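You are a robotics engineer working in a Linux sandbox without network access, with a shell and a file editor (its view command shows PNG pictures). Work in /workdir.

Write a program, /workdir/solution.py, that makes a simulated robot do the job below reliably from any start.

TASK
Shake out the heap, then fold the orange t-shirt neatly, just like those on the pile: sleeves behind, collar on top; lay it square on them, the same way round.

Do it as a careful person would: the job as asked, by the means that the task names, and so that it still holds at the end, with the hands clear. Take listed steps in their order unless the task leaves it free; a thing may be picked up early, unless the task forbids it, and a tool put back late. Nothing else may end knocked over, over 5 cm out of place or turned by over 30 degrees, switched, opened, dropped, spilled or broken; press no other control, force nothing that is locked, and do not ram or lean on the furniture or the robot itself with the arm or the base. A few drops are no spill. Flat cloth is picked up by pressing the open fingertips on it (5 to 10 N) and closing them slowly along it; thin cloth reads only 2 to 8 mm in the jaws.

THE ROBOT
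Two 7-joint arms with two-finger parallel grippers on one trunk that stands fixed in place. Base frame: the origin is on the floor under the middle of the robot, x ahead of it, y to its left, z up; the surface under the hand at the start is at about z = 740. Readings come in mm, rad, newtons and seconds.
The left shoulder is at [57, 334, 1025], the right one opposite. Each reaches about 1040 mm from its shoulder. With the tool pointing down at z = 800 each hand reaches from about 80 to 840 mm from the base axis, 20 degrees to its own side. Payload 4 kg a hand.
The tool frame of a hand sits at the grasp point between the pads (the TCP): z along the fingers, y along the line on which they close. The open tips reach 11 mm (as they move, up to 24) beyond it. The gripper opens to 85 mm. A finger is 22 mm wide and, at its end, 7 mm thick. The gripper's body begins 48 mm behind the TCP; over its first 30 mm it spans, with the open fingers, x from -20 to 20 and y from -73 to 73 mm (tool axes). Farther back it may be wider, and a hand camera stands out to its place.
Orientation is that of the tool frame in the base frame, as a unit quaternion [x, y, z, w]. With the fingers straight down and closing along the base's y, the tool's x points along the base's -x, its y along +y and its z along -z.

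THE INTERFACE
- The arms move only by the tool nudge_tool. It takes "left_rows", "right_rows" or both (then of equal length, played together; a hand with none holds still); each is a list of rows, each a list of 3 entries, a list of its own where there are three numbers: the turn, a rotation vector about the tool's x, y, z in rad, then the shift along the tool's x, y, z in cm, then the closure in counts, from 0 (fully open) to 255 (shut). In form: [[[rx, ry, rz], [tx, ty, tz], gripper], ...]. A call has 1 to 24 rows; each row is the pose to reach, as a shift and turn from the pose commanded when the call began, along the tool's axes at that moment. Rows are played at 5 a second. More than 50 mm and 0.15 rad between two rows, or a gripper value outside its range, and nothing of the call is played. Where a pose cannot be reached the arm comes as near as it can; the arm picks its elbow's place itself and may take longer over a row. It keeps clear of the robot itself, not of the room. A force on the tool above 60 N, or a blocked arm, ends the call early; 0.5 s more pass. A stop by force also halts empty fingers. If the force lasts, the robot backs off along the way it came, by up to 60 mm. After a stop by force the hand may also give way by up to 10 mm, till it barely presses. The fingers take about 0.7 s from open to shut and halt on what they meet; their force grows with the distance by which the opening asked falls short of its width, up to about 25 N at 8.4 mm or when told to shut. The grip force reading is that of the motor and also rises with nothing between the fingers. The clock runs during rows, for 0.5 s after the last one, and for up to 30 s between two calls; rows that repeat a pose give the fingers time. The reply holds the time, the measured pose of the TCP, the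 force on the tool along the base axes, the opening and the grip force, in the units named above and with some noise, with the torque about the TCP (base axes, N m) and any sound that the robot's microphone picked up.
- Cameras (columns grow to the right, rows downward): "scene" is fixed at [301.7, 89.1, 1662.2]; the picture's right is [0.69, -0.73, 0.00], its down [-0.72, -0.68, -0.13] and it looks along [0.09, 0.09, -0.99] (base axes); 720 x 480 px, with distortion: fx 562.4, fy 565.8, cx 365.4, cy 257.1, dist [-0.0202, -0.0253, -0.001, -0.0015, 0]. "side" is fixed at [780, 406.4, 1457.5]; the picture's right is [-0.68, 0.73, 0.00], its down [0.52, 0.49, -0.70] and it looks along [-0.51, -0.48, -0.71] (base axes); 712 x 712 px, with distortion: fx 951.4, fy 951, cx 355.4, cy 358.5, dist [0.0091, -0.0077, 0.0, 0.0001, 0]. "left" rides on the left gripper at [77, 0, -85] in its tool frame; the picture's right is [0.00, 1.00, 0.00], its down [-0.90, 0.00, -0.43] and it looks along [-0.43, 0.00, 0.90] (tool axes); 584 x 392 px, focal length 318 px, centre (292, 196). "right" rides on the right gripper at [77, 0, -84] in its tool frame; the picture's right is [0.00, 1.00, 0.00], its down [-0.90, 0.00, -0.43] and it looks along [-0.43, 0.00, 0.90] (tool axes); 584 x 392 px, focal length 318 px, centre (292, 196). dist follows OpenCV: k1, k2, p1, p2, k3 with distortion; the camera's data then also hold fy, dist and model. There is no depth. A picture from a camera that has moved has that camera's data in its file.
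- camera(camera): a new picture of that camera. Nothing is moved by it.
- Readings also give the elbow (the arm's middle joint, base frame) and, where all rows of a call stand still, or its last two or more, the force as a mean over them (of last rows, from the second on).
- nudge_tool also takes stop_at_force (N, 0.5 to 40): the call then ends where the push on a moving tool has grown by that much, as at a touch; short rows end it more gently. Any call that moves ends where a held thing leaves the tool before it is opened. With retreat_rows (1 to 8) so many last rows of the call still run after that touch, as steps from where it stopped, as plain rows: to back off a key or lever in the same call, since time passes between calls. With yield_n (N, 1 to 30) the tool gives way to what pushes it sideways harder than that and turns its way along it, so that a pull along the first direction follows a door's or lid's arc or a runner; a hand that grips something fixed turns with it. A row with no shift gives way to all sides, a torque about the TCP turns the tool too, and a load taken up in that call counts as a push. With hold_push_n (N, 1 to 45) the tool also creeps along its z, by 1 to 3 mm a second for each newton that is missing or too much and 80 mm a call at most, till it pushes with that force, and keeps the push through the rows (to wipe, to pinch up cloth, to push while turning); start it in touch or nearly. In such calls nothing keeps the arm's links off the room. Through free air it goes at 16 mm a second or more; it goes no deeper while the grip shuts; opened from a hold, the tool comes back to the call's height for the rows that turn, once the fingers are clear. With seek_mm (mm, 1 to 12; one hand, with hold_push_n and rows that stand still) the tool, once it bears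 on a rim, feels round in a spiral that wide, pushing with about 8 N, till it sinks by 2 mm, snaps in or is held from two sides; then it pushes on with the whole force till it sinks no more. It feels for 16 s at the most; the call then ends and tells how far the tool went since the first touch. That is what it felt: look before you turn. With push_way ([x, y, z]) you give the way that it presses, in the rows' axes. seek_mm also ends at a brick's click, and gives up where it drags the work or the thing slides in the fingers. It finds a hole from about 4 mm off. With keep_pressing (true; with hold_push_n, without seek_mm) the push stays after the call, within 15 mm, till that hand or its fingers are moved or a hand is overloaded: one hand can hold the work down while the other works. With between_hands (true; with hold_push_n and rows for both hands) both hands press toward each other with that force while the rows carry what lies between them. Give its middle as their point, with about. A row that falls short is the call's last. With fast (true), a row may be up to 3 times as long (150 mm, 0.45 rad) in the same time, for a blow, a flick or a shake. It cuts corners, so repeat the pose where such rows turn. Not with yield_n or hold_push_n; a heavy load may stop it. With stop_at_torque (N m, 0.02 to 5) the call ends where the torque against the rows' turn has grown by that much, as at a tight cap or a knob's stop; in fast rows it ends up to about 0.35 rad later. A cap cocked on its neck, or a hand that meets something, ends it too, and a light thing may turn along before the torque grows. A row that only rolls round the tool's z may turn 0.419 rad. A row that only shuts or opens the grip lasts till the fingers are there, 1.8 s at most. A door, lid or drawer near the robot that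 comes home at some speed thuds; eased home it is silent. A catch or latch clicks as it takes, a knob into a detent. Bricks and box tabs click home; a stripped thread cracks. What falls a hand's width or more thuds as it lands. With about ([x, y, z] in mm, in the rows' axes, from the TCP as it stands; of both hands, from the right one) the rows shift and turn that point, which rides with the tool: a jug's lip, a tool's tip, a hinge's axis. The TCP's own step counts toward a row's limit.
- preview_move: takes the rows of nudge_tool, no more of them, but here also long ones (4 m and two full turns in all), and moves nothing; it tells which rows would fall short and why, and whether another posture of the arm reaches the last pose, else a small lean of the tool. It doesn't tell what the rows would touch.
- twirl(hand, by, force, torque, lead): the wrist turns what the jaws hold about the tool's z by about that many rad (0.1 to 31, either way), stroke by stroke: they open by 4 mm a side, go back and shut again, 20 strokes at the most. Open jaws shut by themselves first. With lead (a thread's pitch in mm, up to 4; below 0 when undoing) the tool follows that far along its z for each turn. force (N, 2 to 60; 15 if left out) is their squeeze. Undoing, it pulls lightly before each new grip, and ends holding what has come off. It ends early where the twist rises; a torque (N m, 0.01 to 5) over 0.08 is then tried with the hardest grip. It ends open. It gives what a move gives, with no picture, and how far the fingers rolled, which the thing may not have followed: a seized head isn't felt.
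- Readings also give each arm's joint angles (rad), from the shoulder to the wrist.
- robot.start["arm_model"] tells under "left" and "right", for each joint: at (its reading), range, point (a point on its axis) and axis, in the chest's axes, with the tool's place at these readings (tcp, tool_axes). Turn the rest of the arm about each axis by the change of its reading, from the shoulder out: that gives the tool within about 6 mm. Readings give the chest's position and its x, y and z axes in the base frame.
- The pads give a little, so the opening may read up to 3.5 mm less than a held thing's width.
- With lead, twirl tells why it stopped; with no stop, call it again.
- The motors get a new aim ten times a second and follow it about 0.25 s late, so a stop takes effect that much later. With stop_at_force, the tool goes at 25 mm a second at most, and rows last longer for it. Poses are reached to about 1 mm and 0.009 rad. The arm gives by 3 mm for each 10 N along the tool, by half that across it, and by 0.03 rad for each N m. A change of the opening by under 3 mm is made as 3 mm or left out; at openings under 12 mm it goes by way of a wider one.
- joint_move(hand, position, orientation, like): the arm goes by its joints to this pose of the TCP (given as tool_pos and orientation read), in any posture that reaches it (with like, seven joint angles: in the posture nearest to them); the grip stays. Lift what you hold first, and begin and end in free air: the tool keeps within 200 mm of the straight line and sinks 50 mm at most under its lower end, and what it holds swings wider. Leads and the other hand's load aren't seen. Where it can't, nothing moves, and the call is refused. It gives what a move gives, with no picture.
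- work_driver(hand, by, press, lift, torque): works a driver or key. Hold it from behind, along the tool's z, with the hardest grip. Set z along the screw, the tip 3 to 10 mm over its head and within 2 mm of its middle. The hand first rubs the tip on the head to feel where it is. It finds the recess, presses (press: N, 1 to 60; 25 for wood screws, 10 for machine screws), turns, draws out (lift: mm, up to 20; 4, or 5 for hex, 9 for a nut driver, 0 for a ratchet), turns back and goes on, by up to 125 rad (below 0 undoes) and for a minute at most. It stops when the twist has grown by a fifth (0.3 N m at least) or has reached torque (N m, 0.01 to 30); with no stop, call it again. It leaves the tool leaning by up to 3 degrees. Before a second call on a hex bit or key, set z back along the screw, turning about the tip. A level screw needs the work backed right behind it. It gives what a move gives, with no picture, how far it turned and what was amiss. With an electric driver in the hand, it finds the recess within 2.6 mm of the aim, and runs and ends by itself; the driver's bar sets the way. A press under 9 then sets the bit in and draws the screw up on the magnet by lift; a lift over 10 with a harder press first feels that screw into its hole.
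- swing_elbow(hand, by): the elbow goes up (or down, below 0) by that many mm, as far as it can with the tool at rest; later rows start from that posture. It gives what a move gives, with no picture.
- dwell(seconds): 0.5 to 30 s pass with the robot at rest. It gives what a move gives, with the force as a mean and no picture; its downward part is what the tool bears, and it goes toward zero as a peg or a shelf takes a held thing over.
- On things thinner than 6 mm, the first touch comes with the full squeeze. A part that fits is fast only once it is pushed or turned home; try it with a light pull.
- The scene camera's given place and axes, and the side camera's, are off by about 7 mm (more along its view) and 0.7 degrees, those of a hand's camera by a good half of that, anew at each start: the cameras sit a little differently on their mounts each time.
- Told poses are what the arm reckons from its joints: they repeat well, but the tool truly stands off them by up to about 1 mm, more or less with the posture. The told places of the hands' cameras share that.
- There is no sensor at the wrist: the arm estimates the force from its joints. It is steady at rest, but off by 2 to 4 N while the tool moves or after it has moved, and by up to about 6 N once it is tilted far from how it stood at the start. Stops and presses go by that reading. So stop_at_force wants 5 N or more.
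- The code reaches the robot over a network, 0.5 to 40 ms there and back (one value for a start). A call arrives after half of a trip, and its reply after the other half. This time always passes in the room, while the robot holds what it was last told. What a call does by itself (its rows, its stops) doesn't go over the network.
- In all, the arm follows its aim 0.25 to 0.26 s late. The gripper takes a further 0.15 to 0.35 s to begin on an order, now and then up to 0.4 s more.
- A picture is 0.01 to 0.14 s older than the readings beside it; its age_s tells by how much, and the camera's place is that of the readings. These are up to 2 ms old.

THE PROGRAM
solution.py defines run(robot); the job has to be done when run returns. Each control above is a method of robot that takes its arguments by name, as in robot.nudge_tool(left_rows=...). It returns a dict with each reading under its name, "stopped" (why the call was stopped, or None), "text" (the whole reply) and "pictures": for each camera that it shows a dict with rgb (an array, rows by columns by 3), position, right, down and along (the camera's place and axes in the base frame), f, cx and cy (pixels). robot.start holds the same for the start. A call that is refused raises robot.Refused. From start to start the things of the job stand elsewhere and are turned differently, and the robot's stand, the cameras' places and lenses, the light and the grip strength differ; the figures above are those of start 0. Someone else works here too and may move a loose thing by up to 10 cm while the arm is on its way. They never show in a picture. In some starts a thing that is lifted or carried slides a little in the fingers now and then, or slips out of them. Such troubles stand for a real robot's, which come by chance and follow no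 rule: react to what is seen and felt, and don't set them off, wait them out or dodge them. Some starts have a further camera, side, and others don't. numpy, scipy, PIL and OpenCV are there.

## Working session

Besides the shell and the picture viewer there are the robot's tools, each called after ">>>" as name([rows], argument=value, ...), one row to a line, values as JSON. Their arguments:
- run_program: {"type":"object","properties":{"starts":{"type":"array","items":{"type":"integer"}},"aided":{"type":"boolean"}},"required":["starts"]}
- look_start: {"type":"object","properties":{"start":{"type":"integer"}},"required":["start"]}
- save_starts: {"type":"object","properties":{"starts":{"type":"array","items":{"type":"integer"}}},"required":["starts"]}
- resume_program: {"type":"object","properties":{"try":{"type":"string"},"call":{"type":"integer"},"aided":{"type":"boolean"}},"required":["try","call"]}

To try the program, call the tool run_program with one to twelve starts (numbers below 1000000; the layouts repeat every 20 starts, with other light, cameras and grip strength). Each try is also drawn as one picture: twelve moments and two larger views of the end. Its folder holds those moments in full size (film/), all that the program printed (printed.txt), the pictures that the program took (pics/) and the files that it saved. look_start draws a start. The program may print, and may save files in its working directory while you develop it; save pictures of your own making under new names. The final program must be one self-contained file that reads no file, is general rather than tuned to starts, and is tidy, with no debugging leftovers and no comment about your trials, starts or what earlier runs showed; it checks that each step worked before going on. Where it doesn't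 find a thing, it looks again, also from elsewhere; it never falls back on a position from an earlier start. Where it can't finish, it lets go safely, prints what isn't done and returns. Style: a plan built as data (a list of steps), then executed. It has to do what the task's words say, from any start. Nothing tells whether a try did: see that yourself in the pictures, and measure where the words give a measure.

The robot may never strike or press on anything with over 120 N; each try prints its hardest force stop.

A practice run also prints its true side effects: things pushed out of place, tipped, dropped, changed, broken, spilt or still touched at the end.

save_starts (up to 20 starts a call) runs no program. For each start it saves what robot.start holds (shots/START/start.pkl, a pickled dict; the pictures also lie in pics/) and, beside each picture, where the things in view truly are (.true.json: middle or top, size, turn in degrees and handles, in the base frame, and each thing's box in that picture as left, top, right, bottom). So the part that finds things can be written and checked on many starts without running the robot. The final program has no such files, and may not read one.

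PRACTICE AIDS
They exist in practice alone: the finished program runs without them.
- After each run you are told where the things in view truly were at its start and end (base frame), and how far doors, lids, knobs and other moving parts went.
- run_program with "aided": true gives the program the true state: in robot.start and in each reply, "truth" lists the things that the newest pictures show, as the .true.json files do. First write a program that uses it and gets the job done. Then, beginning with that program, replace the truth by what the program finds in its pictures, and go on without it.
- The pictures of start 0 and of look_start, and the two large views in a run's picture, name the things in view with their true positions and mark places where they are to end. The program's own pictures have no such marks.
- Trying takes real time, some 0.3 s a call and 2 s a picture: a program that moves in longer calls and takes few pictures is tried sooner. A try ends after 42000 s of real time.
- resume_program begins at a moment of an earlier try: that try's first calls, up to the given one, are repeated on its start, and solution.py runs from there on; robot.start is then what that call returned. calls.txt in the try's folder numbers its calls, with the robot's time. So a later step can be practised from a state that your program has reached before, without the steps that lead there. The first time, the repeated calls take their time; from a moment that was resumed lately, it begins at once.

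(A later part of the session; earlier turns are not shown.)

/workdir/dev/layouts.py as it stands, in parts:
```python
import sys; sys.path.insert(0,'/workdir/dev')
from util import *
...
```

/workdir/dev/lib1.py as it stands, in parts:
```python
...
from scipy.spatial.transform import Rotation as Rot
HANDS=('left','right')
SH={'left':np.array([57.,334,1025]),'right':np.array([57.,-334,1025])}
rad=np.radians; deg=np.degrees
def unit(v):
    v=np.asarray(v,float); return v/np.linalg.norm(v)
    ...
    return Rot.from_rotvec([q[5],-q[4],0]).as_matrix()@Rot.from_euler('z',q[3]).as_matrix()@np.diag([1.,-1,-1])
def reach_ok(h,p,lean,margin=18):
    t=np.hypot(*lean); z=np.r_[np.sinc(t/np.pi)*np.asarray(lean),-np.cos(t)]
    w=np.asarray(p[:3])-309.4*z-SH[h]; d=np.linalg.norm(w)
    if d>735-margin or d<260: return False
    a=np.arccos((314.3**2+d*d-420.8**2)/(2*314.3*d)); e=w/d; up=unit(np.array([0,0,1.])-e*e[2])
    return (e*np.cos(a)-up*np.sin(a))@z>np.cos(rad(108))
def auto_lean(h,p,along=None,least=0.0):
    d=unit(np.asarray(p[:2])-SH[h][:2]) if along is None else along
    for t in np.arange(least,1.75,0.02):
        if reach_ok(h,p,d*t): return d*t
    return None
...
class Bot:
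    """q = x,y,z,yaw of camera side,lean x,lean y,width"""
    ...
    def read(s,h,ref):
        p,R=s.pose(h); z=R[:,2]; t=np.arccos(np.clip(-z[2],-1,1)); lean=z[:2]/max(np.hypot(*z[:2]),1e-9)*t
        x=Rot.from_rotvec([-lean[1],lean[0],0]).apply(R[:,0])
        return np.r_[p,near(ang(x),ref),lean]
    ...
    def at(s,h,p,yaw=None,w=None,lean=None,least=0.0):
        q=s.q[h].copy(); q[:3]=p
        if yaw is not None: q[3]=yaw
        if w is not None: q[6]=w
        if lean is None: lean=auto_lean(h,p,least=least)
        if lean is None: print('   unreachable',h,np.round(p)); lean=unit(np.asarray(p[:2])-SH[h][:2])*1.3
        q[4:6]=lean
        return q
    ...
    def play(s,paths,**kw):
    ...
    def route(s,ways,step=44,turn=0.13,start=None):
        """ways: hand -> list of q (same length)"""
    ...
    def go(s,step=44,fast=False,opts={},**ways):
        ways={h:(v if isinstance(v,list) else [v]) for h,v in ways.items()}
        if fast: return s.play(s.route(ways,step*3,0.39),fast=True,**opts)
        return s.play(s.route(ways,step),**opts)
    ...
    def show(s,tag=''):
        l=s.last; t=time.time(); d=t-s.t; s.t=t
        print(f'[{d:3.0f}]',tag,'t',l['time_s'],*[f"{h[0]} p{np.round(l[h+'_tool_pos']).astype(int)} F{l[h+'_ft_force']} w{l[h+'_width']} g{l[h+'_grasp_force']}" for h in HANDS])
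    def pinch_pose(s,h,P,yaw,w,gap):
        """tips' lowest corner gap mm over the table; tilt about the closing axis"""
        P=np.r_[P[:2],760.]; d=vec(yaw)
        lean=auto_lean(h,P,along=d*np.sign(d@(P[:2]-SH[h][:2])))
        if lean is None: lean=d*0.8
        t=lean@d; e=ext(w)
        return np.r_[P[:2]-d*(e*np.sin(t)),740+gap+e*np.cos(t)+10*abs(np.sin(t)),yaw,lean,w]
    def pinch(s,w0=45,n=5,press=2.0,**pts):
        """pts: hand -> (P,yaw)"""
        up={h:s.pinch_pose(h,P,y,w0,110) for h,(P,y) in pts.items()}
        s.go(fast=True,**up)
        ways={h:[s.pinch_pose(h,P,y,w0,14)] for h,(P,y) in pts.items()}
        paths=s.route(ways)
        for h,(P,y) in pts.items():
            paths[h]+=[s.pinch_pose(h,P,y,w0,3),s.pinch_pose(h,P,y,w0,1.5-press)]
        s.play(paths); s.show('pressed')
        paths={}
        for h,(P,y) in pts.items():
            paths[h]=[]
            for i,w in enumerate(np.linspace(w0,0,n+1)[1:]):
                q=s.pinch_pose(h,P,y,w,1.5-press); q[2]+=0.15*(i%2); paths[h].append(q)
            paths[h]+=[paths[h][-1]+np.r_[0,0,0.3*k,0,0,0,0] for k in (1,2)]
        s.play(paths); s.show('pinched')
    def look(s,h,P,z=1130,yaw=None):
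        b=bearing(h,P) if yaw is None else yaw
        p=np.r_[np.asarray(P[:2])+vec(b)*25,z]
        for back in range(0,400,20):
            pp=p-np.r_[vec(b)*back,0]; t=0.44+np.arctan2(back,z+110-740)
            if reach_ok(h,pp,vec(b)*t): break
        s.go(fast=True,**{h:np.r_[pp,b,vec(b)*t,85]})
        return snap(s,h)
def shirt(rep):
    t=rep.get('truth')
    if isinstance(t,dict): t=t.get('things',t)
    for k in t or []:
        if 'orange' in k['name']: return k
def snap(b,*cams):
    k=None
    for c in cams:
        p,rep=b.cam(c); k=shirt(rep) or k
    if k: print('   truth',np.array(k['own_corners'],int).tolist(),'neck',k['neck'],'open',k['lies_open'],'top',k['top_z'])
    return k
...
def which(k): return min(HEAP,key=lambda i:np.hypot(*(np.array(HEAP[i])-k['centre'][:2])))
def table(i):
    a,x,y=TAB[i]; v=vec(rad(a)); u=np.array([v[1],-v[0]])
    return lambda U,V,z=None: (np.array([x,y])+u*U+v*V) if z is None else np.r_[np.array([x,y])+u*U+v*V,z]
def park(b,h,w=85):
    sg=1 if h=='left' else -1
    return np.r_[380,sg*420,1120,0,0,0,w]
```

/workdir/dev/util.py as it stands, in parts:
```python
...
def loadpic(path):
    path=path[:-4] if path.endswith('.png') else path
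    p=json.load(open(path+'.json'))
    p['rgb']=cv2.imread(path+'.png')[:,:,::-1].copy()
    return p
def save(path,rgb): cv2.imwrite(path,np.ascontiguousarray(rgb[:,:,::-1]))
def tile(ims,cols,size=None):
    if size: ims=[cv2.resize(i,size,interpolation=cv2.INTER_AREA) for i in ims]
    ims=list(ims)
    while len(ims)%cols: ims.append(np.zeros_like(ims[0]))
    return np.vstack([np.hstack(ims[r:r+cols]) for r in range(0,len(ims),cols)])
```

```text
truly, at the start (base frame, mm): small orange t-shirt middle [525.0, -381.0, 772.0], its own corners (two of the hem, then the upper outer ends) [[600.0, -358.0, 741.0], [532.0, -383.0, 741.0], [453.0, -298.0, 741.0], [597.0, -443.0, 741.0]], the middle of its top edge [438.0, -380.0, 745.0], 21% lying open; squeezer cone middle [546.0, -127.0, 773.0], turned -87.0 degrees; squeezer beaker middle [586.0, -21.0, 787.0], turned -87.0 degrees; pip ring middle [633.0, -122.0, 759.0], turned -87.0 degrees; squeezer board middle [648.0, -66.0, 746.0], turned -87.0 degrees; squeezer cover middle [736.0, -121.0, 785.0], turned -87.0 degrees; squeezer strainer middle [711.0, -9.0, 765.0], turned -87.0 degrees
truly, at the end (base frame, mm): small orange t-shirt middle [612.0, -452.0, 755.0], its own corners (two of the hem, then the upper outer ends) [[686.0, -537.0, 742.0], [642.0, -564.0, 742.0], [362.0, -384.0, 751.0], [788.0, -502.0, 741.0]], the middle of its top edge [580.0, -400.0, 742.0], 35% lying open
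wall 1798978058.3964174
{'left': array([ 4.54000000e+02, -7.70000000e+01,  1.10670000e+03, -3.14159265e+00,
        1.99999867e-03, -1.99999867e-03,  8.53000000e+01]), 'right': array([ 4.32300000e+02, -4.54800000e+02,  1.09270000e+03, -3.14359265e+00,
        3.99798934e-03, -2.00399466e-03,  8.53000000e+01])}
9 ('right', 'A', 8, 30, (300, 470), (150, 20))
[  6] parked t 3.6 l p[ 379  421 1120] F[0.8, 0.8, -1.2] w85.3 g0.1 r p[ 379 -420 1120] F[0.7, -0.8, 0.1] w85.3 g0.0
right hand would fall short: row 1, 2 (row 1: joint 6 at its end (1 is at the shoulder); short by 141.0 mm and 0.0 rad; no clear posture reaches the last pose from here) ['stopped', 'text', 'right hand would fall short', 'truth', 'pictures']
[ 25] pressed t 6.8 l p[ 380  420 1120] F[0.8, 0.0, -1.1] w85.3 g0.1 r p[ 453 -298  767] F[-0.3, -0.6, 9.9] w30.8 g1.1
[100] pinched t 10.5 l p[ 379  420 1120] F[1.0, 0.1, -0.9] w85.3 g0.1 r p[ 454 -299  768] F[-2.4, -3.0, 19.8] w3.5 g41.9
   short right 8 [-0.51  0.35 -8.2   0.01 -0.    0.01  0.  ] [0.145, 0.264, 0.745, 0.766, -0.284, 1.861, -0.422]
[ 83] lifted t 14.0 l p[ 380  420 1120] F[1.2, 0.3, -1.6] w85.3 g0.0 r p[ 503 -454 1312] F[0.1, -0.7, -1.0] w3.5 g41.9
[ 82] shaken t 17.8 l p[ 380  420 1120] F[0.3, 0.1, -1.1] w85.3 g0.0 r p[ 503 -453 1312] F[-0.4, -2.0, -1.5] w3.5 g41.9
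[ 56] cam t 20.9 l p[ 400  150 1081] F[-1.6, 1.0, -1.2] w85.3 g0.2 r p[ 503 -454 1312] F[0.3, -0.5, -1.5] w3.5 g42.1
   truth [[467, -445, 834], [458, -493, 986], [508, -453, 1291], [530, -487, 855]] neck [566.0, -425.0, 1082.0] open 0.1 top 1302.0
normal 92.53418029688048 yaw -49.185599189471986 turn 72.03087088019753
[130] over t 27.8 l p[ 380  420 1119] F[0.1, 0.7, -1.0] w85.3 g0.1 r p[ 827 -516 1254] F[-0.8, -2.2, -1.6] w3.2 g41.7
   truth [[830, -565, 790], [868, -590, 945], [841, -520, 1238], [896, -519, 811]] neck [843.0, -462.0, 1034.0] open 0.1 top 1254.0
[ 69] laid t 32.1 l p[ 381  420 1119] F[0.5, 0.3, -0.7] w85.3 g0.0 r p[ 370 -390  790] F[0.3, -0.1, -0.3] w3.2 g42.5
[ 16] let go t 33.8 l p[ 381  420 1119] F[-0.2, -0.1, -0.8] w85.3 g0.2 r p[ 352 -385  890] F[0.0, -0.2, -1.4] w60.8 g0.0
   truth [[686, -537, 742], [642, -564, 742], [362, -384, 751], [788, -502, 741]] neck [580.0, -400.0, 742.0] open 0.35 top 793.0
[  3] end t 35.2 l p[ 380  420 1119] F[0.7, 0.0, -0.8] w85.3 g0.0 r p[ 629 -452 1128] F[-0.6, -1.4, -1.6] w85.3 g0.2
wall 1798978629.0607748

start 3: the program ran to its end; ended at 39 s after 19 calls; force stops 0; side effects: none; picture: runs/004_start3/film.png
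truly, at the start (base frame, mm): small orange t-shirt middle [605.0, 123.0, 772.0], its own corners (two of the hem, then the upper outer ends) [[677.0, 157.0, 741.0], [613.0, 122.0, 741.0], [522.0, 195.0, 741.0], [685.0, 73.0, 741.0]], the middle of its top edge [519.0, 112.0, 745.0], 20% lying open; squeezer cone middle [568.0, 357.0, 773.0], turned -91.0 degrees; folded teal t-shirt middle [549.0, -294.0, 783.0], turned -68.0 degrees; folded blue t-shirt middle [557.0, -287.0, 762.0], turned -71.0 degrees; linen board middle [552.0, -288.0, 746.0], turned -70.0 degrees; pip ring middle [655.0, 355.0, 759.0], turned -91.0 degrees; squeezer beaker middle [616.0, 460.0, 787.0], turned -91.0 degrees; squeezer board middle [674.0, 411.0, 746.0], turned -91.0 degrees; squeezer cover middle [758.0, 349.0, 785.0], turned -91.0 degrees; squeezer strainer middle [741.0, 462.0, 765.0], turned -91.0 degrees
truly, at the end (base frame, mm): small orange t-shirt middle [644.0, 13.0, 752.0], its own corners (two of the hem, then the upper outer ends) [[405.0, 44.0, 742.0], [576.0, -69.0, 752.0], [852.0, 33.0, 769.0], [479.0, -1.0, 742.0]], the middle of its top edge [697.0, 96.0, 742.0], 41% lying open; folded teal t-shirt middle [549.0, -294.0, 783.0], turned -68.0 degrees; folded blue t-shirt middle [557.0, -287.0, 762.0], turned -71.0 degrees; linen board middle [552.0, -288.0, 746.0], turned -70.0 degrees
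wall 1798978034.3993132
{'left': array([ 4.72600000e+02,  2.67400000e+02,  1.02630000e+03, -3.14359265e+00,
       -1.99999733e-06, -1.99999733e-03,  8.50000000e+01]), 'right': array([ 527.7       , -127.5       , 1021.1       ,    3.14359265,
          0.        ,    0.        ,   85.        ])}
3 ('left', 'A', 3, 60, (220, -60), (220, 480))
[  5] parked t 3.0 l p[ 379  420 1120] F[1.6, -1.3, 1.6] w85.0 g0.0 r p[ 380 -421 1120] F[1.2, 0.5, -1.5] w85.0 g0.0
left hand would fall short: row 1, 2 (row 1: joint 6 at its end (1 is at the shoulder); short by 141.0 mm and 0.0 rad; no clear posture reaches the last pose from here) ['stopped', 'text', 'left hand would fall short', 'truth', 'pictures']
[ 18] pressed t 6.0 l p[523 196 760] F[-0.3, 0.6, 7.2] w60.9 g1.3 r p[ 380 -420 1120] F[2.2, 0.9, -0.5] w85.0 g0.0
[ 84] pinched t 9.1 l p[522 194 766] F[0.8, -2.3, 8.9] w5.2 g20.5 r p[ 380 -420 1120] F[2.0, 1.6, 0.0] w85.0 g0.0
[ 75] lifted t 12.5 l p[ 504   32 1316] F[2.2, 0.4, -0.3] w5.2 g20.1 r p[ 380 -420 1120] F[0.5, -0.1, -0.3] w85.0 g0.1
[133] shaken t 19.9 l p[ 504   32 1316] F[0.4, 1.8, 0.1] w5.2 g19.8 r p[ 380 -420 1120] F[-0.3, -0.6, -1.0] w85.0 g0.0
[ 49] cam t 22.9 l p[ 504   33 1316] F[0.1, 0.9, 0.3] w5.2 g20.0 r p[ 330 -380 1080] F[1.4, 0.2, -1.3] w85.0 g0.1
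   truth [[519, 56, 847], [514, -68, 1007], [510, 31, 1300], [526, -11, 867]] neck [573.0, 84.0, 1102.0] open 0.1 top 1318.0
normal 169.40312887146126 yaw -40.934344457468825 turn 9.59687112853874
[ 83] over t 27.9 l p[ 291   38 1244] F[1.1, 1.2, 0.8] w5.2 g20.5 r p[ 380 -420 1119] F[1.6, 1.8, -1.0] w85.0 g0.1
   truth [[276, 72, 768], [296, -55, 927], [292, 39, 1226], [300, 3, 784]] neck [336.0, 104.0, 1018.0] open 0.11 top 1240.0
[ 89] laid t 32.9 l p[831  27 788] F[0.6, 1.9, 0.1] w5.2 g19.8 r p[ 380 -420 1119] F[-0.1, 1.2, -1.0] w85.0 g0.1
   short left 11 [-4.10e+00  6.50e-01 -1.01e+01 -0.00e+00  1.00e-02 -1.00e-02  0.00e+00] [0.36, 1.377, -0.363, 0.024, 0.356, 1.337, 0.182]
[ 25] let go t 36.0 l p[847  28 879] F[-1.0, 1.7, 0.8] w59.8 g0.1 r p[ 380 -420 1119] F[-0.1, 1.3, -1.1] w85.0 g0.1
   truth [[405, 44, 742], [576, -69, 752], [852, 33, 769], [479, -1, 742]] neck [697.0, 96.0, 742.0] open 0.41 top 784.0
[  5] end t 38.7 l p[ 624   21 1128] F[0.7, 1.4, 0.9] w84.7 g0.1 r p[ 381 -420 1119] F[-0.3, 1.4, 0.5] w85.0 g0.0
wall 1798978600.0614603

start 10: the program ran to its end; ended at 40 s after 19 calls; force stops 0; side effects: none; picture: runs/004_start10/film.png
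truly, at the start (base frame, mm): small orange t-shirt middle [572.0, -113.0, 772.0], its own corners (two of the hem, then the upper outer ends) [[650.0, -128.0, 741.0], [578.0, -118.0, 741.0], [548.0, -5.0, 741.0], [607.0, -201.0, 741.0]], the middle of its top edge [496.0, -70.0, 745.0], 21% lying open; squeezer cone middle [600.0, 202.0, 773.0], turned -96.0 degrees; squeezer beaker middle [655.0, 301.0, 787.0], turned -96.0 degrees; pip ring middle [686.0, 193.0, 759.0], turned -96.0 degrees; folded teal t-shirt middle [498.0, -463.0, 783.0], turned -92.0 degrees; folded blue t-shirt middle [511.0, -458.0, 762.0], turned -95.0 degrees; squeezer board middle [710.0, 247.0, 746.0], turned -96.0 degrees; linen board middle [504.0, -458.0, 746.0], turned -93.0 degrees
truly, at the end (base frame, mm): small orange t-shirt middle [640.0, -159.0, 754.0], its own corners (two of the hem, then the upper outer ends) [[620.0, -200.0, 742.0], [437.0, -63.0, 742.0], [458.0, -131.0, 741.0], [841.0, -179.0, 757.0]], the middle of its top edge [645.0, -223.0, 746.0], 38% lying open
all 1798978033.6598105
{'left': array([ 437.4       ,  140.9       , 1067.        ,   -3.14159265,
          0.        ,    0.        ,   85.2       ]), 'right': array([ 4.03000000e+02, -2.22800000e+02,  1.10000000e+03,  3.14159265e+00,
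        3.99999333e-03,  1.99999667e-03,  8.52000000e+01])}
10 ('right', 'B', 2, 60, (260, -60), (260, 480))
[  4] parked t 3.0 l p[ 380  420 1120] F[-1.3, -0.1, 0.3] w85.2 g0.0 r p[ 380 -420 1120] F[-0.1, -0.2, -1.6] w85.2 g0.1
right hand would fall short: row 1, 2 (row 1: joint 6 at its end (1 is at the shoulder); short by 141.0 mm and 0.0 rad; no clear posture reaches the last pose from here) ['stopped', 'text', 'right hand would fall short', 'truth', 'pictures']
[ 21] pressed t 6.7 l p[ 380  420 1120] F[0.0, 1.0, 0.9] w85.2 g0.1 r p[ 608 -200  762] F[0.1, 0.9, 7.0] w60.8 g1.8
[219] pinched t 13.1 l p[ 380  420 1120] F[-0.7, 1.6, 0.9] w85.2 g0.1 r p[ 609 -200  768] F[1.7, -0.1, 9.4] w6.8 g10.2
   short right 6 [ 2.62  0.37 -5.6   0.   -0.01 -0.01  0.  ] [0.726, 0.347, 0.614, 0.628, -0.304, 1.871, -1.511]
[ 87] lifted t 16.5 l p[ 380  420 1120] F[0.0, 0.4, 0.0] w85.2 g0.0 r p[ 509 -113 1314] F[1.0, 2.2, -2.0] w6.5 g8.3
[ 84] shaken t 21.1 l p[ 380  420 1120] F[-0.5, 0.2, 0.1] w85.2 g0.1 r p[ 508 -113 1314] F[-0.4, -0.3, -1.2] w6.5 g8.2
[ 56] cam t 24.0 l p[ 330  381 1080] F[5.4, 6.2, -0.6] w85.2 g0.0 r p[ 509 -113 1314] F[-1.0, 0.2, -2.7] w6.5 g9.0
   truth [[464, -130, 1038], [548, -50, 882], [519, -86, 905], [514, -112, 1296]] neck [433.0, -105.0, 1112.0] open 0.12 top 1311.0
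normal -61.349517650401346 yaw -68.4775981184702 turn 55.34951765040136
[111] over t 29.5 l p[ 381  420 1119] F[-1.1, 0.4, 0.6] w85.2 g0.0 r p[ 292 -131 1206] F[0.5, -0.1, -1.4] w6.5 g8.0
   truth [[265, -196, 931], [247, -79, 770], [246, -123, 794], [294, -132, 1188]] neck [241.0, -206.0, 1006.0] open 0.12 top 1203.0
[140] laid t 34.0 l p[ 380  420 1119] F[-1.6, 0.0, 0.1] w85.2 g0.1 r p[ 829 -187  790] F[-0.2, 1.1, 0.1] w6.5 g7.8
   short right 23 [-6.69e+00  2.90e-01 -2.21e+01  0.00e+00  1.00e-02  0.00e+00  0.00e+00] [0.182, 1.356, 0.461, 0.024, -0.463, 1.522, -0.405]
[ 15] let go t 36.6 l p[ 381  420 1119] F[-1.6, 0.0, 0.1] w85.2 g0.1 r p[ 843 -189  869] F[0.1, 0.4, -1.0] w60.0 g0.0
   truth [[620, -200, 742], [437, -63, 742], [458, -131, 741], [841, -179, 757]] neck [645.0, -223.0, 746.0] open 0.38 top 786.0
[  4] end t 40.0 l p[ 381  419 1119] F[0.2, 0.4, 1.4] w85.2 g0.0 r p[ 628 -116 1128] F[1.0, 1.4, -1.8] w84.8 g0.0
wall 1798978774.5415232

start 14: the program ran to its end; ended at 30 s after 19 calls; force stops 0; side effects: none; picture: runs/004_start14/film.png
truly, at the start (base frame, mm): small orange t-shirt middle [570.0, -464.0, 772.0], its own corners (two of the hem, then the upper outer ends) [[649.0, -453.0, 741.0], [577.0, -467.0, 741.0], [513.0, -370.0, 741.0], [631.0, -536.0, 741.0]], the middle of its top edge [485.0, -448.0, 745.0], 21% lying open; squeezer cone middle [590.0, -172.0, 773.0], turned -96.0 degrees; squeezer beaker middle [646.0, -73.0, 787.0], turned -96.0 degrees; pip ring middle [677.0, -181.0, 759.0], turned -96.0 degrees; squeezer board middle [700.0, -127.0, 746.0], turned -96.0 degrees
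truly, at the end (base frame, mm): small orange t-shirt middle [491.0, -489.0, 759.0], its own corners (two of the hem, then the upper outer ends) [[510.0, -456.0, 742.0], [489.0, -491.0, 742.0], [601.0, -602.0, 741.0], [582.0, -416.0, 741.0]], the middle of its top edge [589.0, -522.0, 741.0], 30% lying open
wall 1798978060.6667717
{'left': array([ 373.4       ,  -43.4       , 1009.7       ,   -3.14159265,
          0.        ,    0.        ,   85.2       ]), 'right': array([ 278.5       , -365.9       , 1088.8       ,   -3.13959265,
          0.        ,    0.        ,   85.2       ])}
14 ('right', 'T', 3, 45, (250, 450), (200, 20))
[  6] parked t 3.5 l p[ 380  421 1120] F[0.1, -0.2, 0.0] w85.2 g0.1 r p[ 380 -420 1120] F[-0.2, 0.5, -0.4] w85.2 g0.1
right hand would fall short: row 1, 2 (row 1: joint 6 at its end (1 is at the shoulder); short by 144.0 mm and 0.0 rad; no clear posture reaches the last pose from here) ['stopped', 'text', 'right hand would fall short', 'truth', 'pictures']
[109] lifted t 9.8 l p[ 380  420 1120] F[-0.9, 1.3, 0.2] w85.2 g0.1 r p[ 495 -488 1320] F[0.4, 1.3, -1.3] w4.7 g4.0
[ 63] shaken t 14.0 l p[ 380  420 1120] F[0.1, 1.2, 0.7] w85.2 g0.0 r p[ 496 -488 1320] F[-1.8, 0.3, -2.1] w4.7 g3.7
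[ 48] cam t 17.1 l p[ 401  151 1081] F[1.6, 2.6, -2.1] w85.2 g0.0 r p[ 496 -488 1320] F[-1.2, 1.1, -1.8] w4.7 g3.4
   truth [[533, -474, 1117], [498, -454, 1114], [465, -546, 1010], [569, -462, 1041]] neck [509.0, -482.0, 1045.0] open 0.13 top 1315.0
normal -70.69512294678871 yaw 0.11610083061414075 turn 58.06260833165026
[ 94] over t 22.7 l p[ 381  419 1121] F[-1.7, 0.7, 0.7] w85.2 g0.1 r p[ 792 -549 1085] F[0.2, 1.8, 0.6] w4.7 g4.2
   truth [[812, -530, 880], [775, -548, 879], [848, -628, 786], [834, -490, 802]] neck [808.0, -559.0, 810.0] open 0.15 top 1079.0
[ 67] laid t 26.3 l p[ 382  419 1121] F[-1.3, 0.6, 0.1] w85.2 g0.0 r p[ 369 -452  790] F[1.0, 0.0, -0.6] w4.7 g3.7
[ 29] let go t 28.0 l p[ 382  419 1121] F[-1.8, 0.4, 1.1] w85.2 g0.1 r p[ 350 -448  890] F[-0.4, 0.0, -1.5] w60.5 g0.1
   truth [[510, -456, 742], [489, -491, 742], [601, -602, 741], [582, -416, 741]] neck [589.0, -522.0, 741.0] open 0.3 top 793.0
[  5] end t 29.6 l p[ 381  419 1121] F[-2.3, 0.5, 0.7] w85.2 g0.1 r p[ 620 -507 1130] F[-1.2, 1.6, -1.0] w85.2 g0.1
wall 1798978481.8152297

start 2: the program ran to its end; ended at 38 s after 19 calls; force stops 0; side effects: none; picture: runs/004_start2/film.png
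truly, at the start (base frame, mm): small orange t-shirt middle [651.0, 142.0, 772.0], its own corners (two of the hem, then the upper outer ends) [[729.0, 158.0, 741.0], [658.0, 140.0, 741.0], [589.0, 233.0, 741.0], [716.0, 74.0, 741.0]], the middle of its top edge [565.0, 154.0, 745.0], 21% lying open; squeezer cone middle [623.0, 419.0, 773.0], turned -83.0 degrees; squeezer beaker middle [655.0, 528.0, 787.0], turned -83.0 degrees; pip ring middle [710.0, 429.0, 759.0], turned -83.0 degrees; squeezer board middle [721.0, 487.0, 746.0], turned -83.0 degrees; folded teal t-shirt middle [692.0, -222.0, 783.0], turned -113.0 degrees; folded blue t-shirt middle [700.0, -218.0, 762.0], turned -116.0 degrees; squeezer cover middle [812.0, 438.0, 785.0], turned -83.0 degrees; linen board middle [698.0, -220.0, 746.0], turned -114.0 degrees; squeezer strainer middle [779.0, 548.0, 765.0], turned -83.0 degrees
truly, at the end (base frame, mm): small orange t-shirt middle [701.0, 81.0, 754.0], its own corners (two of the hem, then the upper outer ends) [[604.0, 282.0, 742.0], [692.0, 76.0, 742.0], [681.0, -143.0, 769.0], [705.0, 280.0, 745.0]], the middle of its top edge [725.0, 79.0, 764.0], 38% lying open
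wall 1798978060.208757
{'left': array([ 483.7       ,  399.2       , 1034.4       ,    3.14159265,
          0.        ,    0.        ,   85.3       ]), 'right': array([ 4.47000000e+02, -1.09100000e+02,  1.06370000e+03,  3.14159265e+00,
        0.00000000e+00, -1.99999933e-03,  8.53000000e+01])}
2 ('left', 'A', 5, 45, (-10, 250), (460, 200))
[  6] parked t 3.6 l p[ 380  420 1120] F[-0.8, 1.1, -1.0] w85.3 g0.0 r p[ 380 -420 1120] F[0.3, 1.3, 0.1] w85.3 g0.0
left hand would fall short: row 1, 2 (row 1: joint 6 at its end (1 is at the shoulder); short by 141.0 mm and 0.0 rad; no clear posture reaches the last pose from here) ['stopped', 'text', 'left hand would fall short', 'truth', 'pictures']
[ 23] pressed t 6.7 l p[590 233 764] F[0.9, 1.1, 2.2] w46.0 g0.6 r p[ 380 -420 1120] F[0.7, -1.5, -0.3] w85.3 g0.1
[ 87] pinched t 9.7 l p[589 231 766] F[-0.5, -0.8, 6.5] w4.4 g23.6 r p[ 380 -420 1120] F[0.3, -0.9, 0.1] w85.3 g0.0
[ 72] lifted t 13.0 l p[ 606   90 1315] F[-0.3, -0.2, -2.9] w4.4 g24.0 r p[ 380 -420 1120] F[-0.5, 0.3, 0.4] w85.3 g0.0
[133] shaken t 19.6 l p[ 606   90 1315] F[-0.2, 1.5, -1.7] w4.4 g23.7 r p[ 380 -420 1120] F[-0.5, 1.0, -0.7] w85.3 g0.0
[ 60] cam t 22.9 l p[ 606   90 1315] F[-0.3, 0.7, -2.3] w4.4 g23.2 r p[ 330 -379 1080] F[-0.5, -1.2, -3.3] w85.3 g0.1
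   truth [[658, 114, 843], [581, 129, 996], [614, 87, 1298], [631, 36, 867]] neck [695.0, 114.0, 1102.0] open 0.1 top 1315.0
normal 20.446010501027967 yaw -55.46729726862179 turn 70.48153309176432
[113] over t 29.0 l p[ 676  330 1246] F[0.6, 0.9, -3.6] w3.9 g23.8 r p[ 380 -421 1119] F[-0.6, 0.7, 1.9] w85.3 g0.1
   truth [[664, 395, 773], [646, 317, 921], [682, 331, 1228], [746, 365, 793]] neck [659.0, 412.0, 1028.0] open 0.1 top 1244.0
   short left 8 [ 2.93  0.5   6.9   0.    0.01 -0.    0.  ] [0.623, 1.26, -0.108, 0.499, 0.115, 1.141, -0.935]
[ 68] laid t 33.3 l p[ 686 -142  797] F[-3.0, 6.7, 7.8] w3.9 g24.0 r p[ 380 -420 1119] F[-0.4, 1.0, 0.7] w85.3 g0.0
   short left 19 [-1.72e+00  2.10e+00 -1.90e+01  1.00e-02  0.00e+00  0.00e+00  0.00e+00] [0.665, 1.342, -0.082, 0.042, 0.091, 1.515, -0.93]
[ 23] let go t 35.4 l p[ 684 -160  879] F[-1.2, -0.1, -2.5] w60.3 g0.2 r p[ 380 -420 1119] F[1.1, 1.2, 1.2] w85.3 g0.0
   truth [[604, 282, 742], [692, 76, 742], [681, -143, 769], [705, 280, 745]] neck [725.0, 79.0, 764.0] open 0.38 top 787.0
[  5] end t 38.1 l p[ 727   94 1130] F[-0.6, 0.0, -2.3] w85.3 g0.0 r p[ 380 -421 1119] F[-0.2, 0.7, -0.5] w85.3 g0.1
wall 1798978651.0038369

start 19: the program ran to its end; ended at 44 s after 19 calls; force stops 0; side effects: none; picture: runs/004_start19/film.png
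truly, at the start (base frame, mm): small orange t-shirt middle [614.0, 86.0, 772.0], its own corners (two of the hem, then the upper outer ends) [[693.0, 82.0, 741.0], [620.0, 82.0, 741.0], [576.0, 190.0, 741.0], [660.0, 3.0, 741.0]], the middle of its top edge [533.0, 118.0, 745.0], 21% lying open; folded teal t-shirt middle [557.0, -364.0, 783.0], turned -83.0 degrees; squeezer cone middle [675.0, 340.0, 773.0], turned -94.0 degrees; folded blue t-shirt middle [569.0, -352.0, 762.0], turned -86.0 degrees; linen board middle [562.0, -358.0, 746.0], turned -85.0 degrees; pip ring middle [761.0, 333.0, 759.0], turned -94.0 degrees; squeezer beaker middle [728.0, 440.0, 787.0], turned -94.0 degrees; squeezer board middle [784.0, 388.0, 746.0], turned -94.0 degrees
truly, at the end (base frame, mm): small orange t-shirt middle [673.0, 95.0, 757.0], its own corners (two of the hem, then the upper outer ends) [[607.0, 10.0, 747.0], [717.0, -39.0, 742.0], [696.0, -81.0, 756.0], [646.0, 232.0, 779.0]], the middle of its top edge [583.0, 92.0, 742.0], 34% lying open
wall 1798978056.4768646
{'left': array([ 484.4       ,  245.6       , 1018.9       ,   -3.14159265,
          0.        ,    0.        ,   85.1       ]), 'right': array([ 5.08000000e+02, -1.93400000e+02,  1.05350000e+03,  3.14159265e+00,
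        0.00000000e+00,  1.99999933e-03,  8.51000000e+01])}
19 ('right', 'B', 5, 45, (470, 250), (10, 200))
[  5] parked t 3.1 l p[ 380  420 1120] F[2.2, 1.2, -1.1] w85.1 g0.2 r p[ 379 -420 1120] F[1.8, 2.3, -0.6] w85.1 g0.1
right hand would fall short: row 1, 2 (row 1: joint 6 at its end (1 is at the shoulder); short by 141.0 mm and 0.0 rad; no clear posture reaches the last pose from here) ['stopped', 'text', 'right hand would fall short', 'truth', 'pictures']
[ 28] pressed t 7.5 l p[ 380  420 1120] F[1.9, -0.5, 0.6] w85.1 g0.2 r p[662   5 765] F[0.0, 1.0, 6.0] w46.1 g0.9
[106] pinched t 10.6 l p[ 380  420 1120] F[1.7, -0.4, 0.5] w85.1 g0.1 r p[662   3 768] F[2.6, 1.2, 10.0] w5.1 g18.5
   short right 10 [ 2.41  6.13 -8.    0.   -0.01 -0.01  0.  ] [0.456, 0.546, -0.48, 0.447, 0.367, 1.581, 1.396]
[ 94] lifted t 14.7 l p[ 380  420 1120] F[1.7, -1.1, 1.0] w85.1 g0.1 r p[ 596   26 1312] F[0.7, 2.0, -0.2] w4.8 g17.8
[244] shaken t 26.1 l p[ 380  420 1120] F[0.7, -0.6, 0.3] w85.1 g0.1 r p[ 596   26 1312] F[-0.4, 1.1, -1.3] w4.8 g17.5
[ 57] cam t 29.5 l p[ 330  380 1081] F[2.1, 2.0, 0.1] w85.1 g0.1 r p[ 596   26 1312] F[1.2, 2.9, -0.4] w4.8 g18.2
   truth [[549, 15, 1037], [643, 96, 880], [608, 48, 904], [605, 33, 1295]] neck [528.0, 64.0, 1108.0] open 0.11 top 1305.0
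normal -74.6992320693679 yaw 119.08108068400472 turn -13.097320028940185
[ 82] over t 34.8 l p[ 380  420 1119] F[0.4, 0.5, -0.5] w85.1 g0.0 r p[ 676 -237 1206] F[0.9, 1.3, -0.8] w4.8 g17.4
   truth [[630, -271, 926], [754, -235, 771], [710, -282, 802], [681, -236, 1187]] neck [617.0, -207.0, 995.0] open 0.13 top 1198.0
[ 56] laid t 38.7 l p[ 380  420 1119] F[0.9, 0.4, -0.2] w85.1 g0.1 r p[657 226 788] F[0.7, 0.6, 0.9] w4.5 g17.8
[ 22] let go t 41.6 l p[ 380  420 1119] F[0.7, 0.3, -0.4] w85.1 g0.0 r p[655 244 890] F[0.7, 1.3, 0.4] w60.5 g0.0
   truth [[607, 10, 747], [717, -39, 742], [696, -81, 756], [646, 232, 779]] neck [583.0, 92.0, 742.0] open 0.34 top 788.0
[  5] end t 43.9 l p[ 380  420 1119] F[1.1, -0.2, 0.3] w85.1 g0.0 r p[ 698   17 1129] F[0.6, 2.1, -1.1] w84.8 g0.0
wall 1798978755.7804816
```

```bash
cd /workdir; python3 -c "
import sys; sys.path.insert(0,'dev')
from util import *
import glob
A=[];B=[]
for i in [0,13,11,4,9,3,10,14,2,19,12,7]:
    fs=sorted(glob.glob(f'runs/004_start{i}/pics/*.png'))
    w=[f for f in fs if ('left' in f or 'right' in f) and '000_' not in f]
    a=loadpic(w[0])['rgb'].copy(); b=loadpic(w[-1])['rgb'].copy()
    for m in (a,b): cv2.putText(m,str(i),(5,25),0,0.9,(255,0,0),2)
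    A.append(a); B.append(b)
save('view/a.png',tile([a[:,130:454] for a in A],6)); save('view/b.png',tile(B[:10],4,(480,322)))
"
```

```text
(no output)
```

View /workdir/view/a.png

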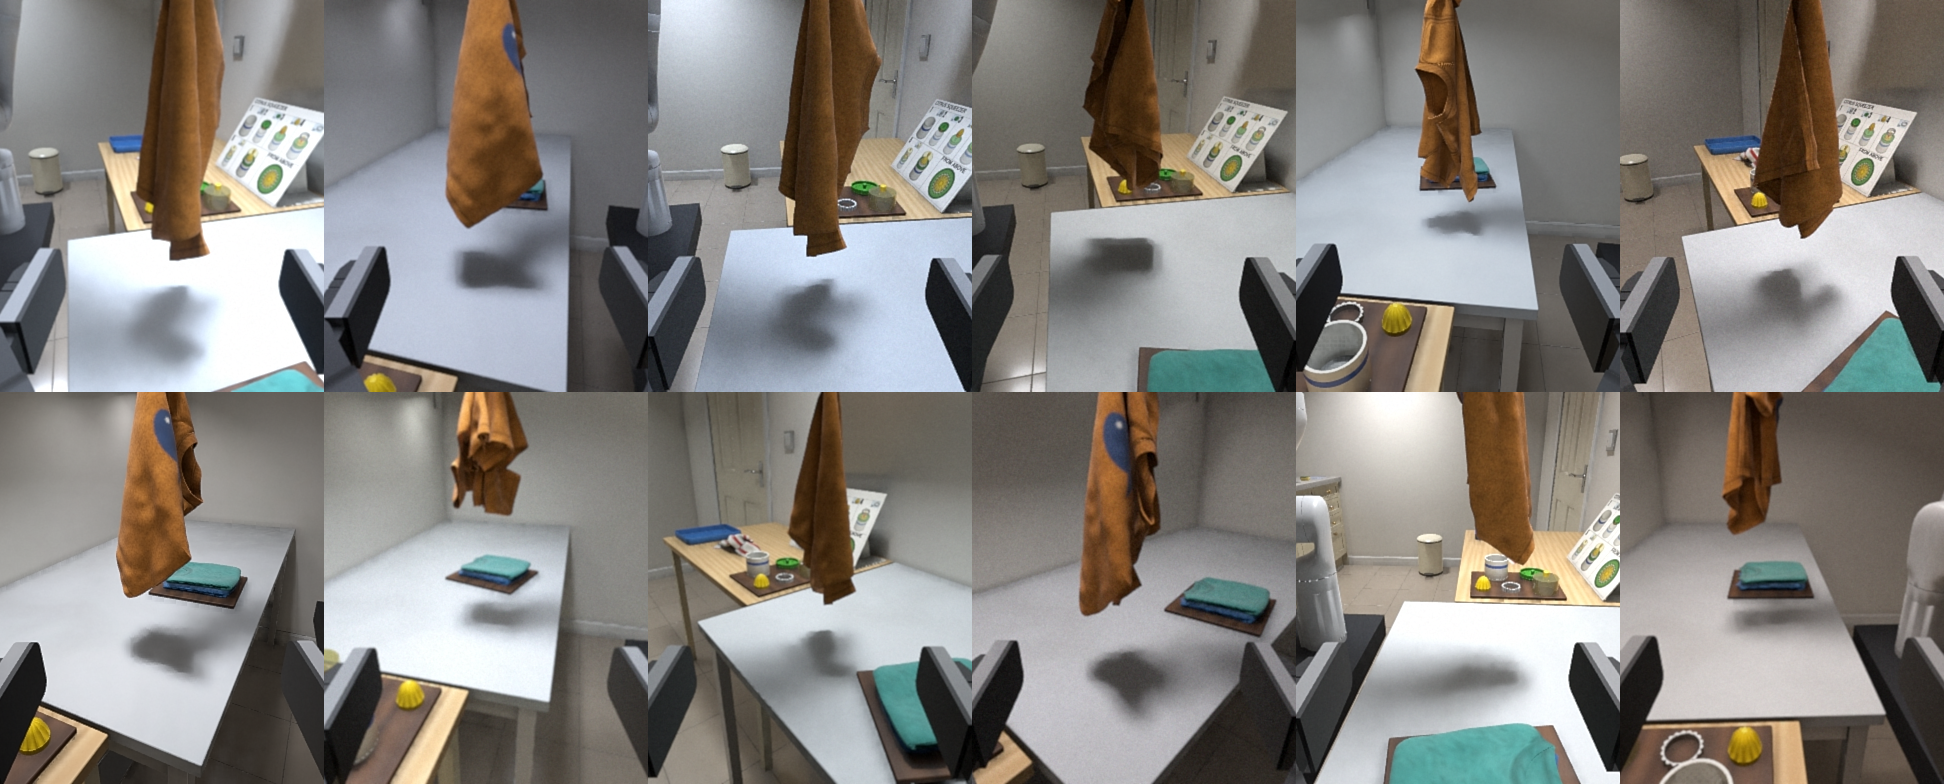

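View /workdir/view/b.png

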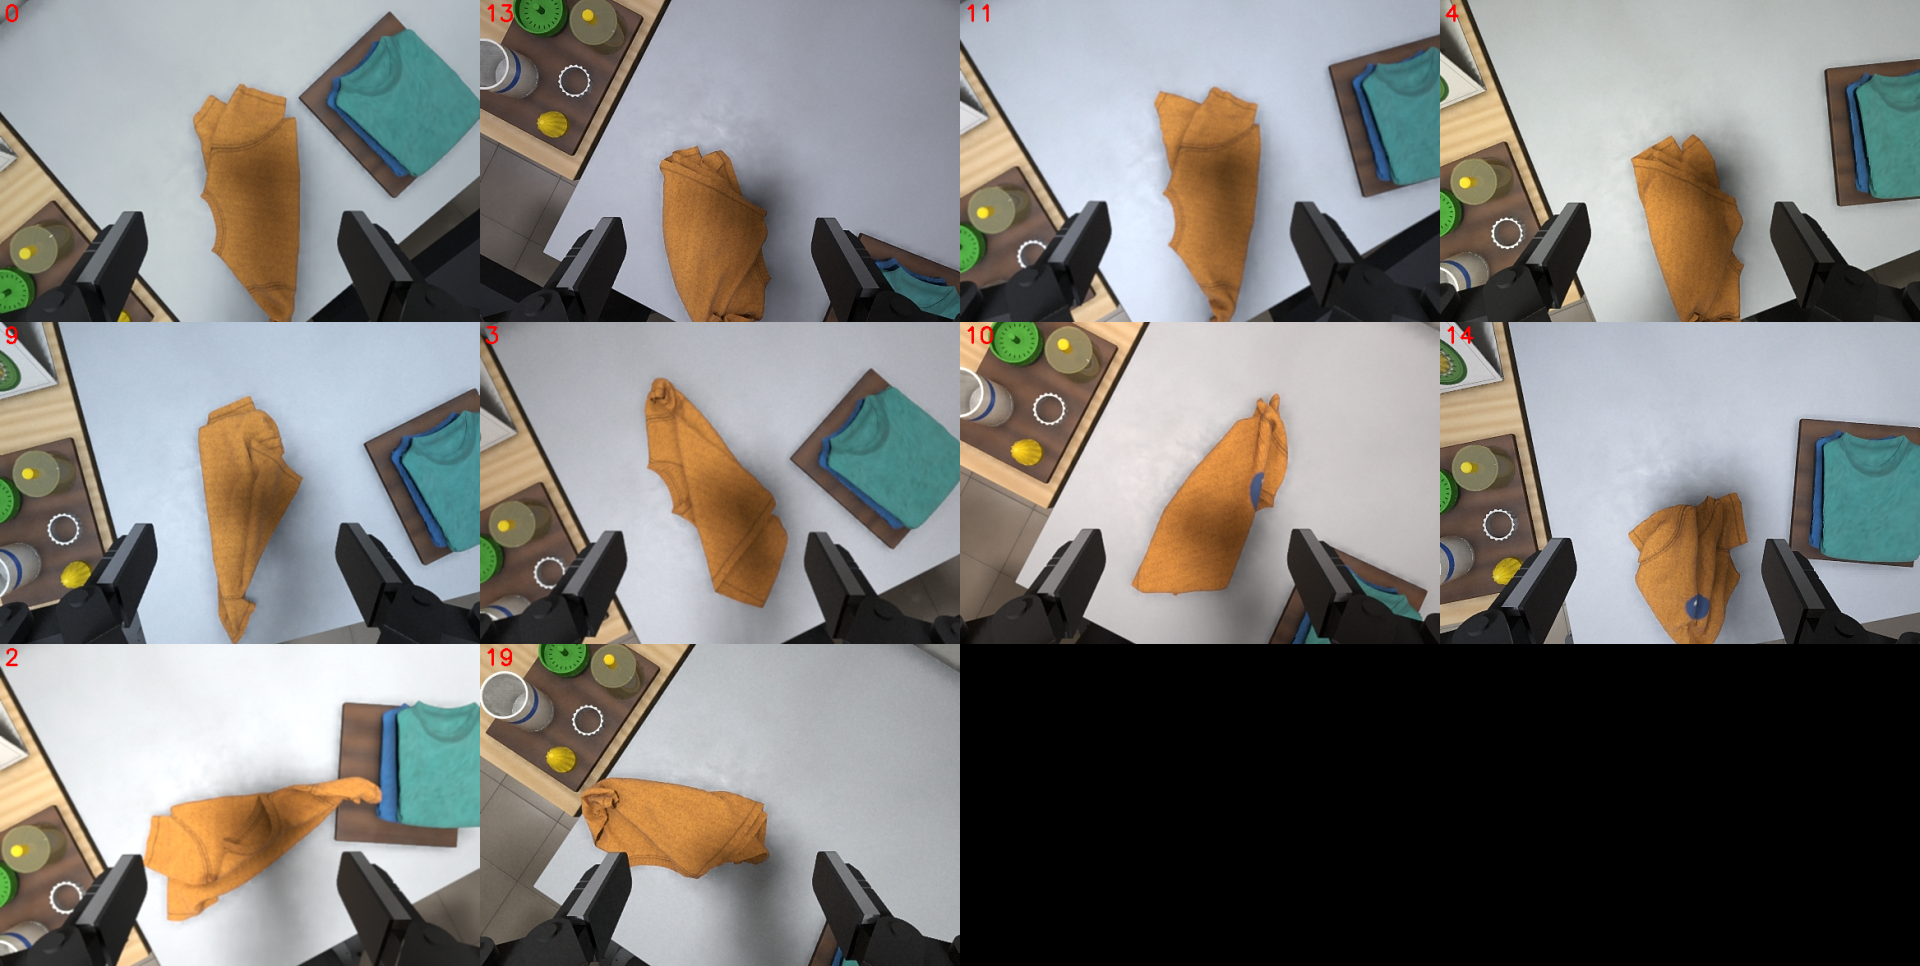

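```bash
cd /workdir; python3 - <<'EOF'
s=open('dev/lib1.py').read()
s=s.replace("HANDS=('left','right')","HANDS=('left','right')\n_log=open('log.txt','w')\ndef print(*a): _log.write(' '.join(map(str,a))+'\\n'); _log.flush()")
a=s.index("    def pinch(s"); b=s.index("    def look(s")
s=s[:a]+'''    def pinch(s,w0=45,gap=0.0,z0=0,up=90,**pts):
        """pts: hand -> (P,yaw)"""
        W=lambda h: w0[h] if isinstance(w0,dict) else w0
        pp=lambda h,w,g: s.pinch_pose(h,pts[h][0],pts[h][1],w,g+z0)
        s.go(fast=True,**{h:pp(h,W(h),up) for h in pts})
        paths=s.route({h:[pp(h,W(h),14)] for h in pts})
        for h in pts: paths[h]+=[pp(h,W(h),3),pp(h,W(h),gap)]
        s.play(paths); s.show('pressed')
        s.play({h:[pp(h,0,gap+1.5),pp(h,0,gap+1.8),pp(h,0,gap+2.1)] for h in pts}); s.show('pinched')
    def release(s,w=40,up=80,**back):
        ways={}
        for h,d in back.items():
            q=s.q[h].copy(); q[6]=w; d=np.r_[d,0,0,0,0,0]
            ways[h]=[q+np.r_[0,0,1,0,0,0,0],q+np.r_[0,0,2,0,0,0,0],q+np.r_[0,0,3,0,0,0,0],q+d*0.5+np.r_[0,0,25,0,0,0,0],q+d+np.r_[0,0,up,0,0,0,0]]
        s.go(**ways); s.show('let go')
'''+s[b:]
s=s.replace("def auto_lean(h,p,along=None,least=0.0):","def auto_lean(h,p,along=None,least=0.0):\n    if np.linalg.norm(np.asarray(p[:2])-SH[h][:2])<400 and p[2]<1000: return np.zeros(2)")
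s=s.replace("def reach_ok(h,p,lean,margin=18)","def reach_ok(h,p,lean,margin=30)")
open('dev/lib1.py','w').write(s)
EOF
cat > dev/e4.py <<'EOF'
def run(robot):
    b=Bot(robot); k=shirt(robot.start); T=table(which(k))
    c=np.array(k['centre'][:2]); A=np.array(k['own_corners'][2][:2]); B=np.array(k['own_corners'][3][:2])
    b.go(fast=True,left=park(b,'left'),right=park(b,'right'))
    b.look('right',c,z=1000)
    b.go(fast=True,right=b.at('right',np.r_[B-[0,80],1000]))
    B=B+unit(B-c)*8
    b.pinch(w0=40,left=(A,rad(-60)),right=(B,rad(20)))
    yl,yr=rad(-87),rad(93)
    L=lambda u,v,z,y=yl: b.at('left',T(u,v,z),y); R=lambda u,v,z,y=yr: b.at('right',T(u,v,z),y)
    b.go(left=[b.at('left',np.r_[A,900]),L(35,130,1170)],right=[b.at('right',np.r_[B,900]),R(415,130,1170)]); b.show('lifted'); snap(b,'side','left','right')
    dx=np.r_[T(0,1)-T(0,0),0,0,0,0,0]*45; dz=np.r_[0,0,-25,0,0,0,0]
    b.play({h:[b.q[h]+dx,b.q[h]+dx,b.q[h]-dx+dz,b.q[h]-dx+dz]*2+[b.q[h]]*2 for h in HANDS},fast=True); b.show('shaken'); snap(b,'side','scene')
    P=[(10,1100),(90,1000),(200,890),(330,800),(380,782)]
    b.go(left=[L(30,v,z) for v,z in P],right=[R(420,v,z) for v,z in P]); b.show('laid'); snap(b,'side')
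    b.release(left=[0,20],right=[0,-20])
    b.go(fast=True,left=park(b,'left'))
    b.look('right',T(220,230),yaw=rad(3)); snap(b,'side','scene'); b.show('end')
EOF
cat dev/lib1.py dev/e4.py > solution.py; cat > dev/show.py <<'EOF'
import sys; sys.path.insert(0,'/workdir/dev')
from util import *
import os
d=sys.argv[1] if os.path.isdir(sys.argv[1]) else sorted(glob.glob('/workdir/runs/*'),key=os.path.getmtime)[-1]
cols=int(sys.argv[2]) if len(sys.argv)>2 else 4
pat=sys.argv[3].split(',') if len(sys.argv)>3 else ['']
fs=[f for f in sorted(glob.glob(d+'/pics/*.png')) if '000_' not in f and any(p in os.path.basename(f) for p in pat)]
W=min(1800//cols,720); H=W*3//4; ims=[]
for f in fs:
    im=cv2.imread(f)[:,:,::-1]; s=min(W/im.shape[1],H/im.shape[0]); im=cv2.resize(im,None,fx=s,fy=s,interpolation=cv2.INTER_AREA if s<1 else cv2.INTER_CUBIC)
    o=np.zeros((H,W,3),np.uint8); o[:min(H,im.shape[0]),:min(W,im.shape[1])]=im[:H,:W]
    cv2.putText(o,os.path.basename(f)[:-4],(3,16),0,0.55,(255,0,0),2); ims.append(o)
if ims: save('/workdir/view/a.png',tile(ims,cols))
print(d)
if os.path.exists(d+'/log.txt') and len(sys.argv)<5: print(open(d+'/log.txt').read())
EOF
```

```text
(no output)
```

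>>> run_program(starts=[0], aided=true)

```text
start 0: the program ran to its end; ended at 27 s after 22 calls; force stops 0; side effects: none; picture: runs/005_start0/film.png
truly, at the start (base frame, mm): small orange t-shirt middle [448.0, 87.0, 772.0], its own corners (two of the hem, then the upper outer ends) [[527.0, 85.0, 741.0], [454.0, 83.0, 741.0], [408.0, 190.0, 741.0], [496.0, 6.0, 741.0]], the middle of its top edge [366.0, 118.0, 745.0], 20% lying open; squeezer cover middle [641.0, 326.0, 785.0], turned -87.0 degrees; pip ring middle [538.0, 324.0, 759.0], turned -87.0 degrees; squeezer cone middle [451.0, 319.0, 773.0], turned -87.0 degrees; squeezer beaker middle [490.0, 425.0, 787.0], turned -87.0 degrees; squeezer board middle [553.0, 381.0, 746.0], turned -87.0 degrees; squeezer strainer middle [615.0, 438.0, 765.0], turned -87.0 degrees; folded teal t-shirt middle [461.0, -328.0, 783.0], turned -82.0 degrees; folded blue t-shirt middle [472.0, -320.0, 762.0], turned -85.0 degrees; linen board middle [465.0, -322.0, 746.0], turned -84.0 degrees; citrus squeezer leaflet middle [890.0, 505.0, 873.0], turned -87.0 degrees
truly, at the end (base frame, mm): small orange t-shirt middle [550.0, -20.0, 749.0], its own corners (two of the hem, then the upper outer ends) [[387.0, -194.0, 749.0], [367.0, 123.0, 743.0], [628.0, 200.0, 750.0], [634.0, -186.0, 741.0]], the middle of its top edge [508.0, 3.0, 761.0], 61% lying open; squeezer beaker middle [490.0, 425.0, 787.0], turned -87.0 degrees; squeezer cone middle [451.0, 319.0, 773.0], turned -87.0 degrees; pip ring middle [538.0, 324.0, 759.0], turned -87.0 degrees; squeezer board middle [553.0, 381.0, 746.0], turned -87.0 degrees; squeezer strainer middle [615.0, 438.0, 765.0], turned -87.0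 degrees; squeezer cover middle [641.0, 326.0, 785.0], turned -87.0 degrees
```

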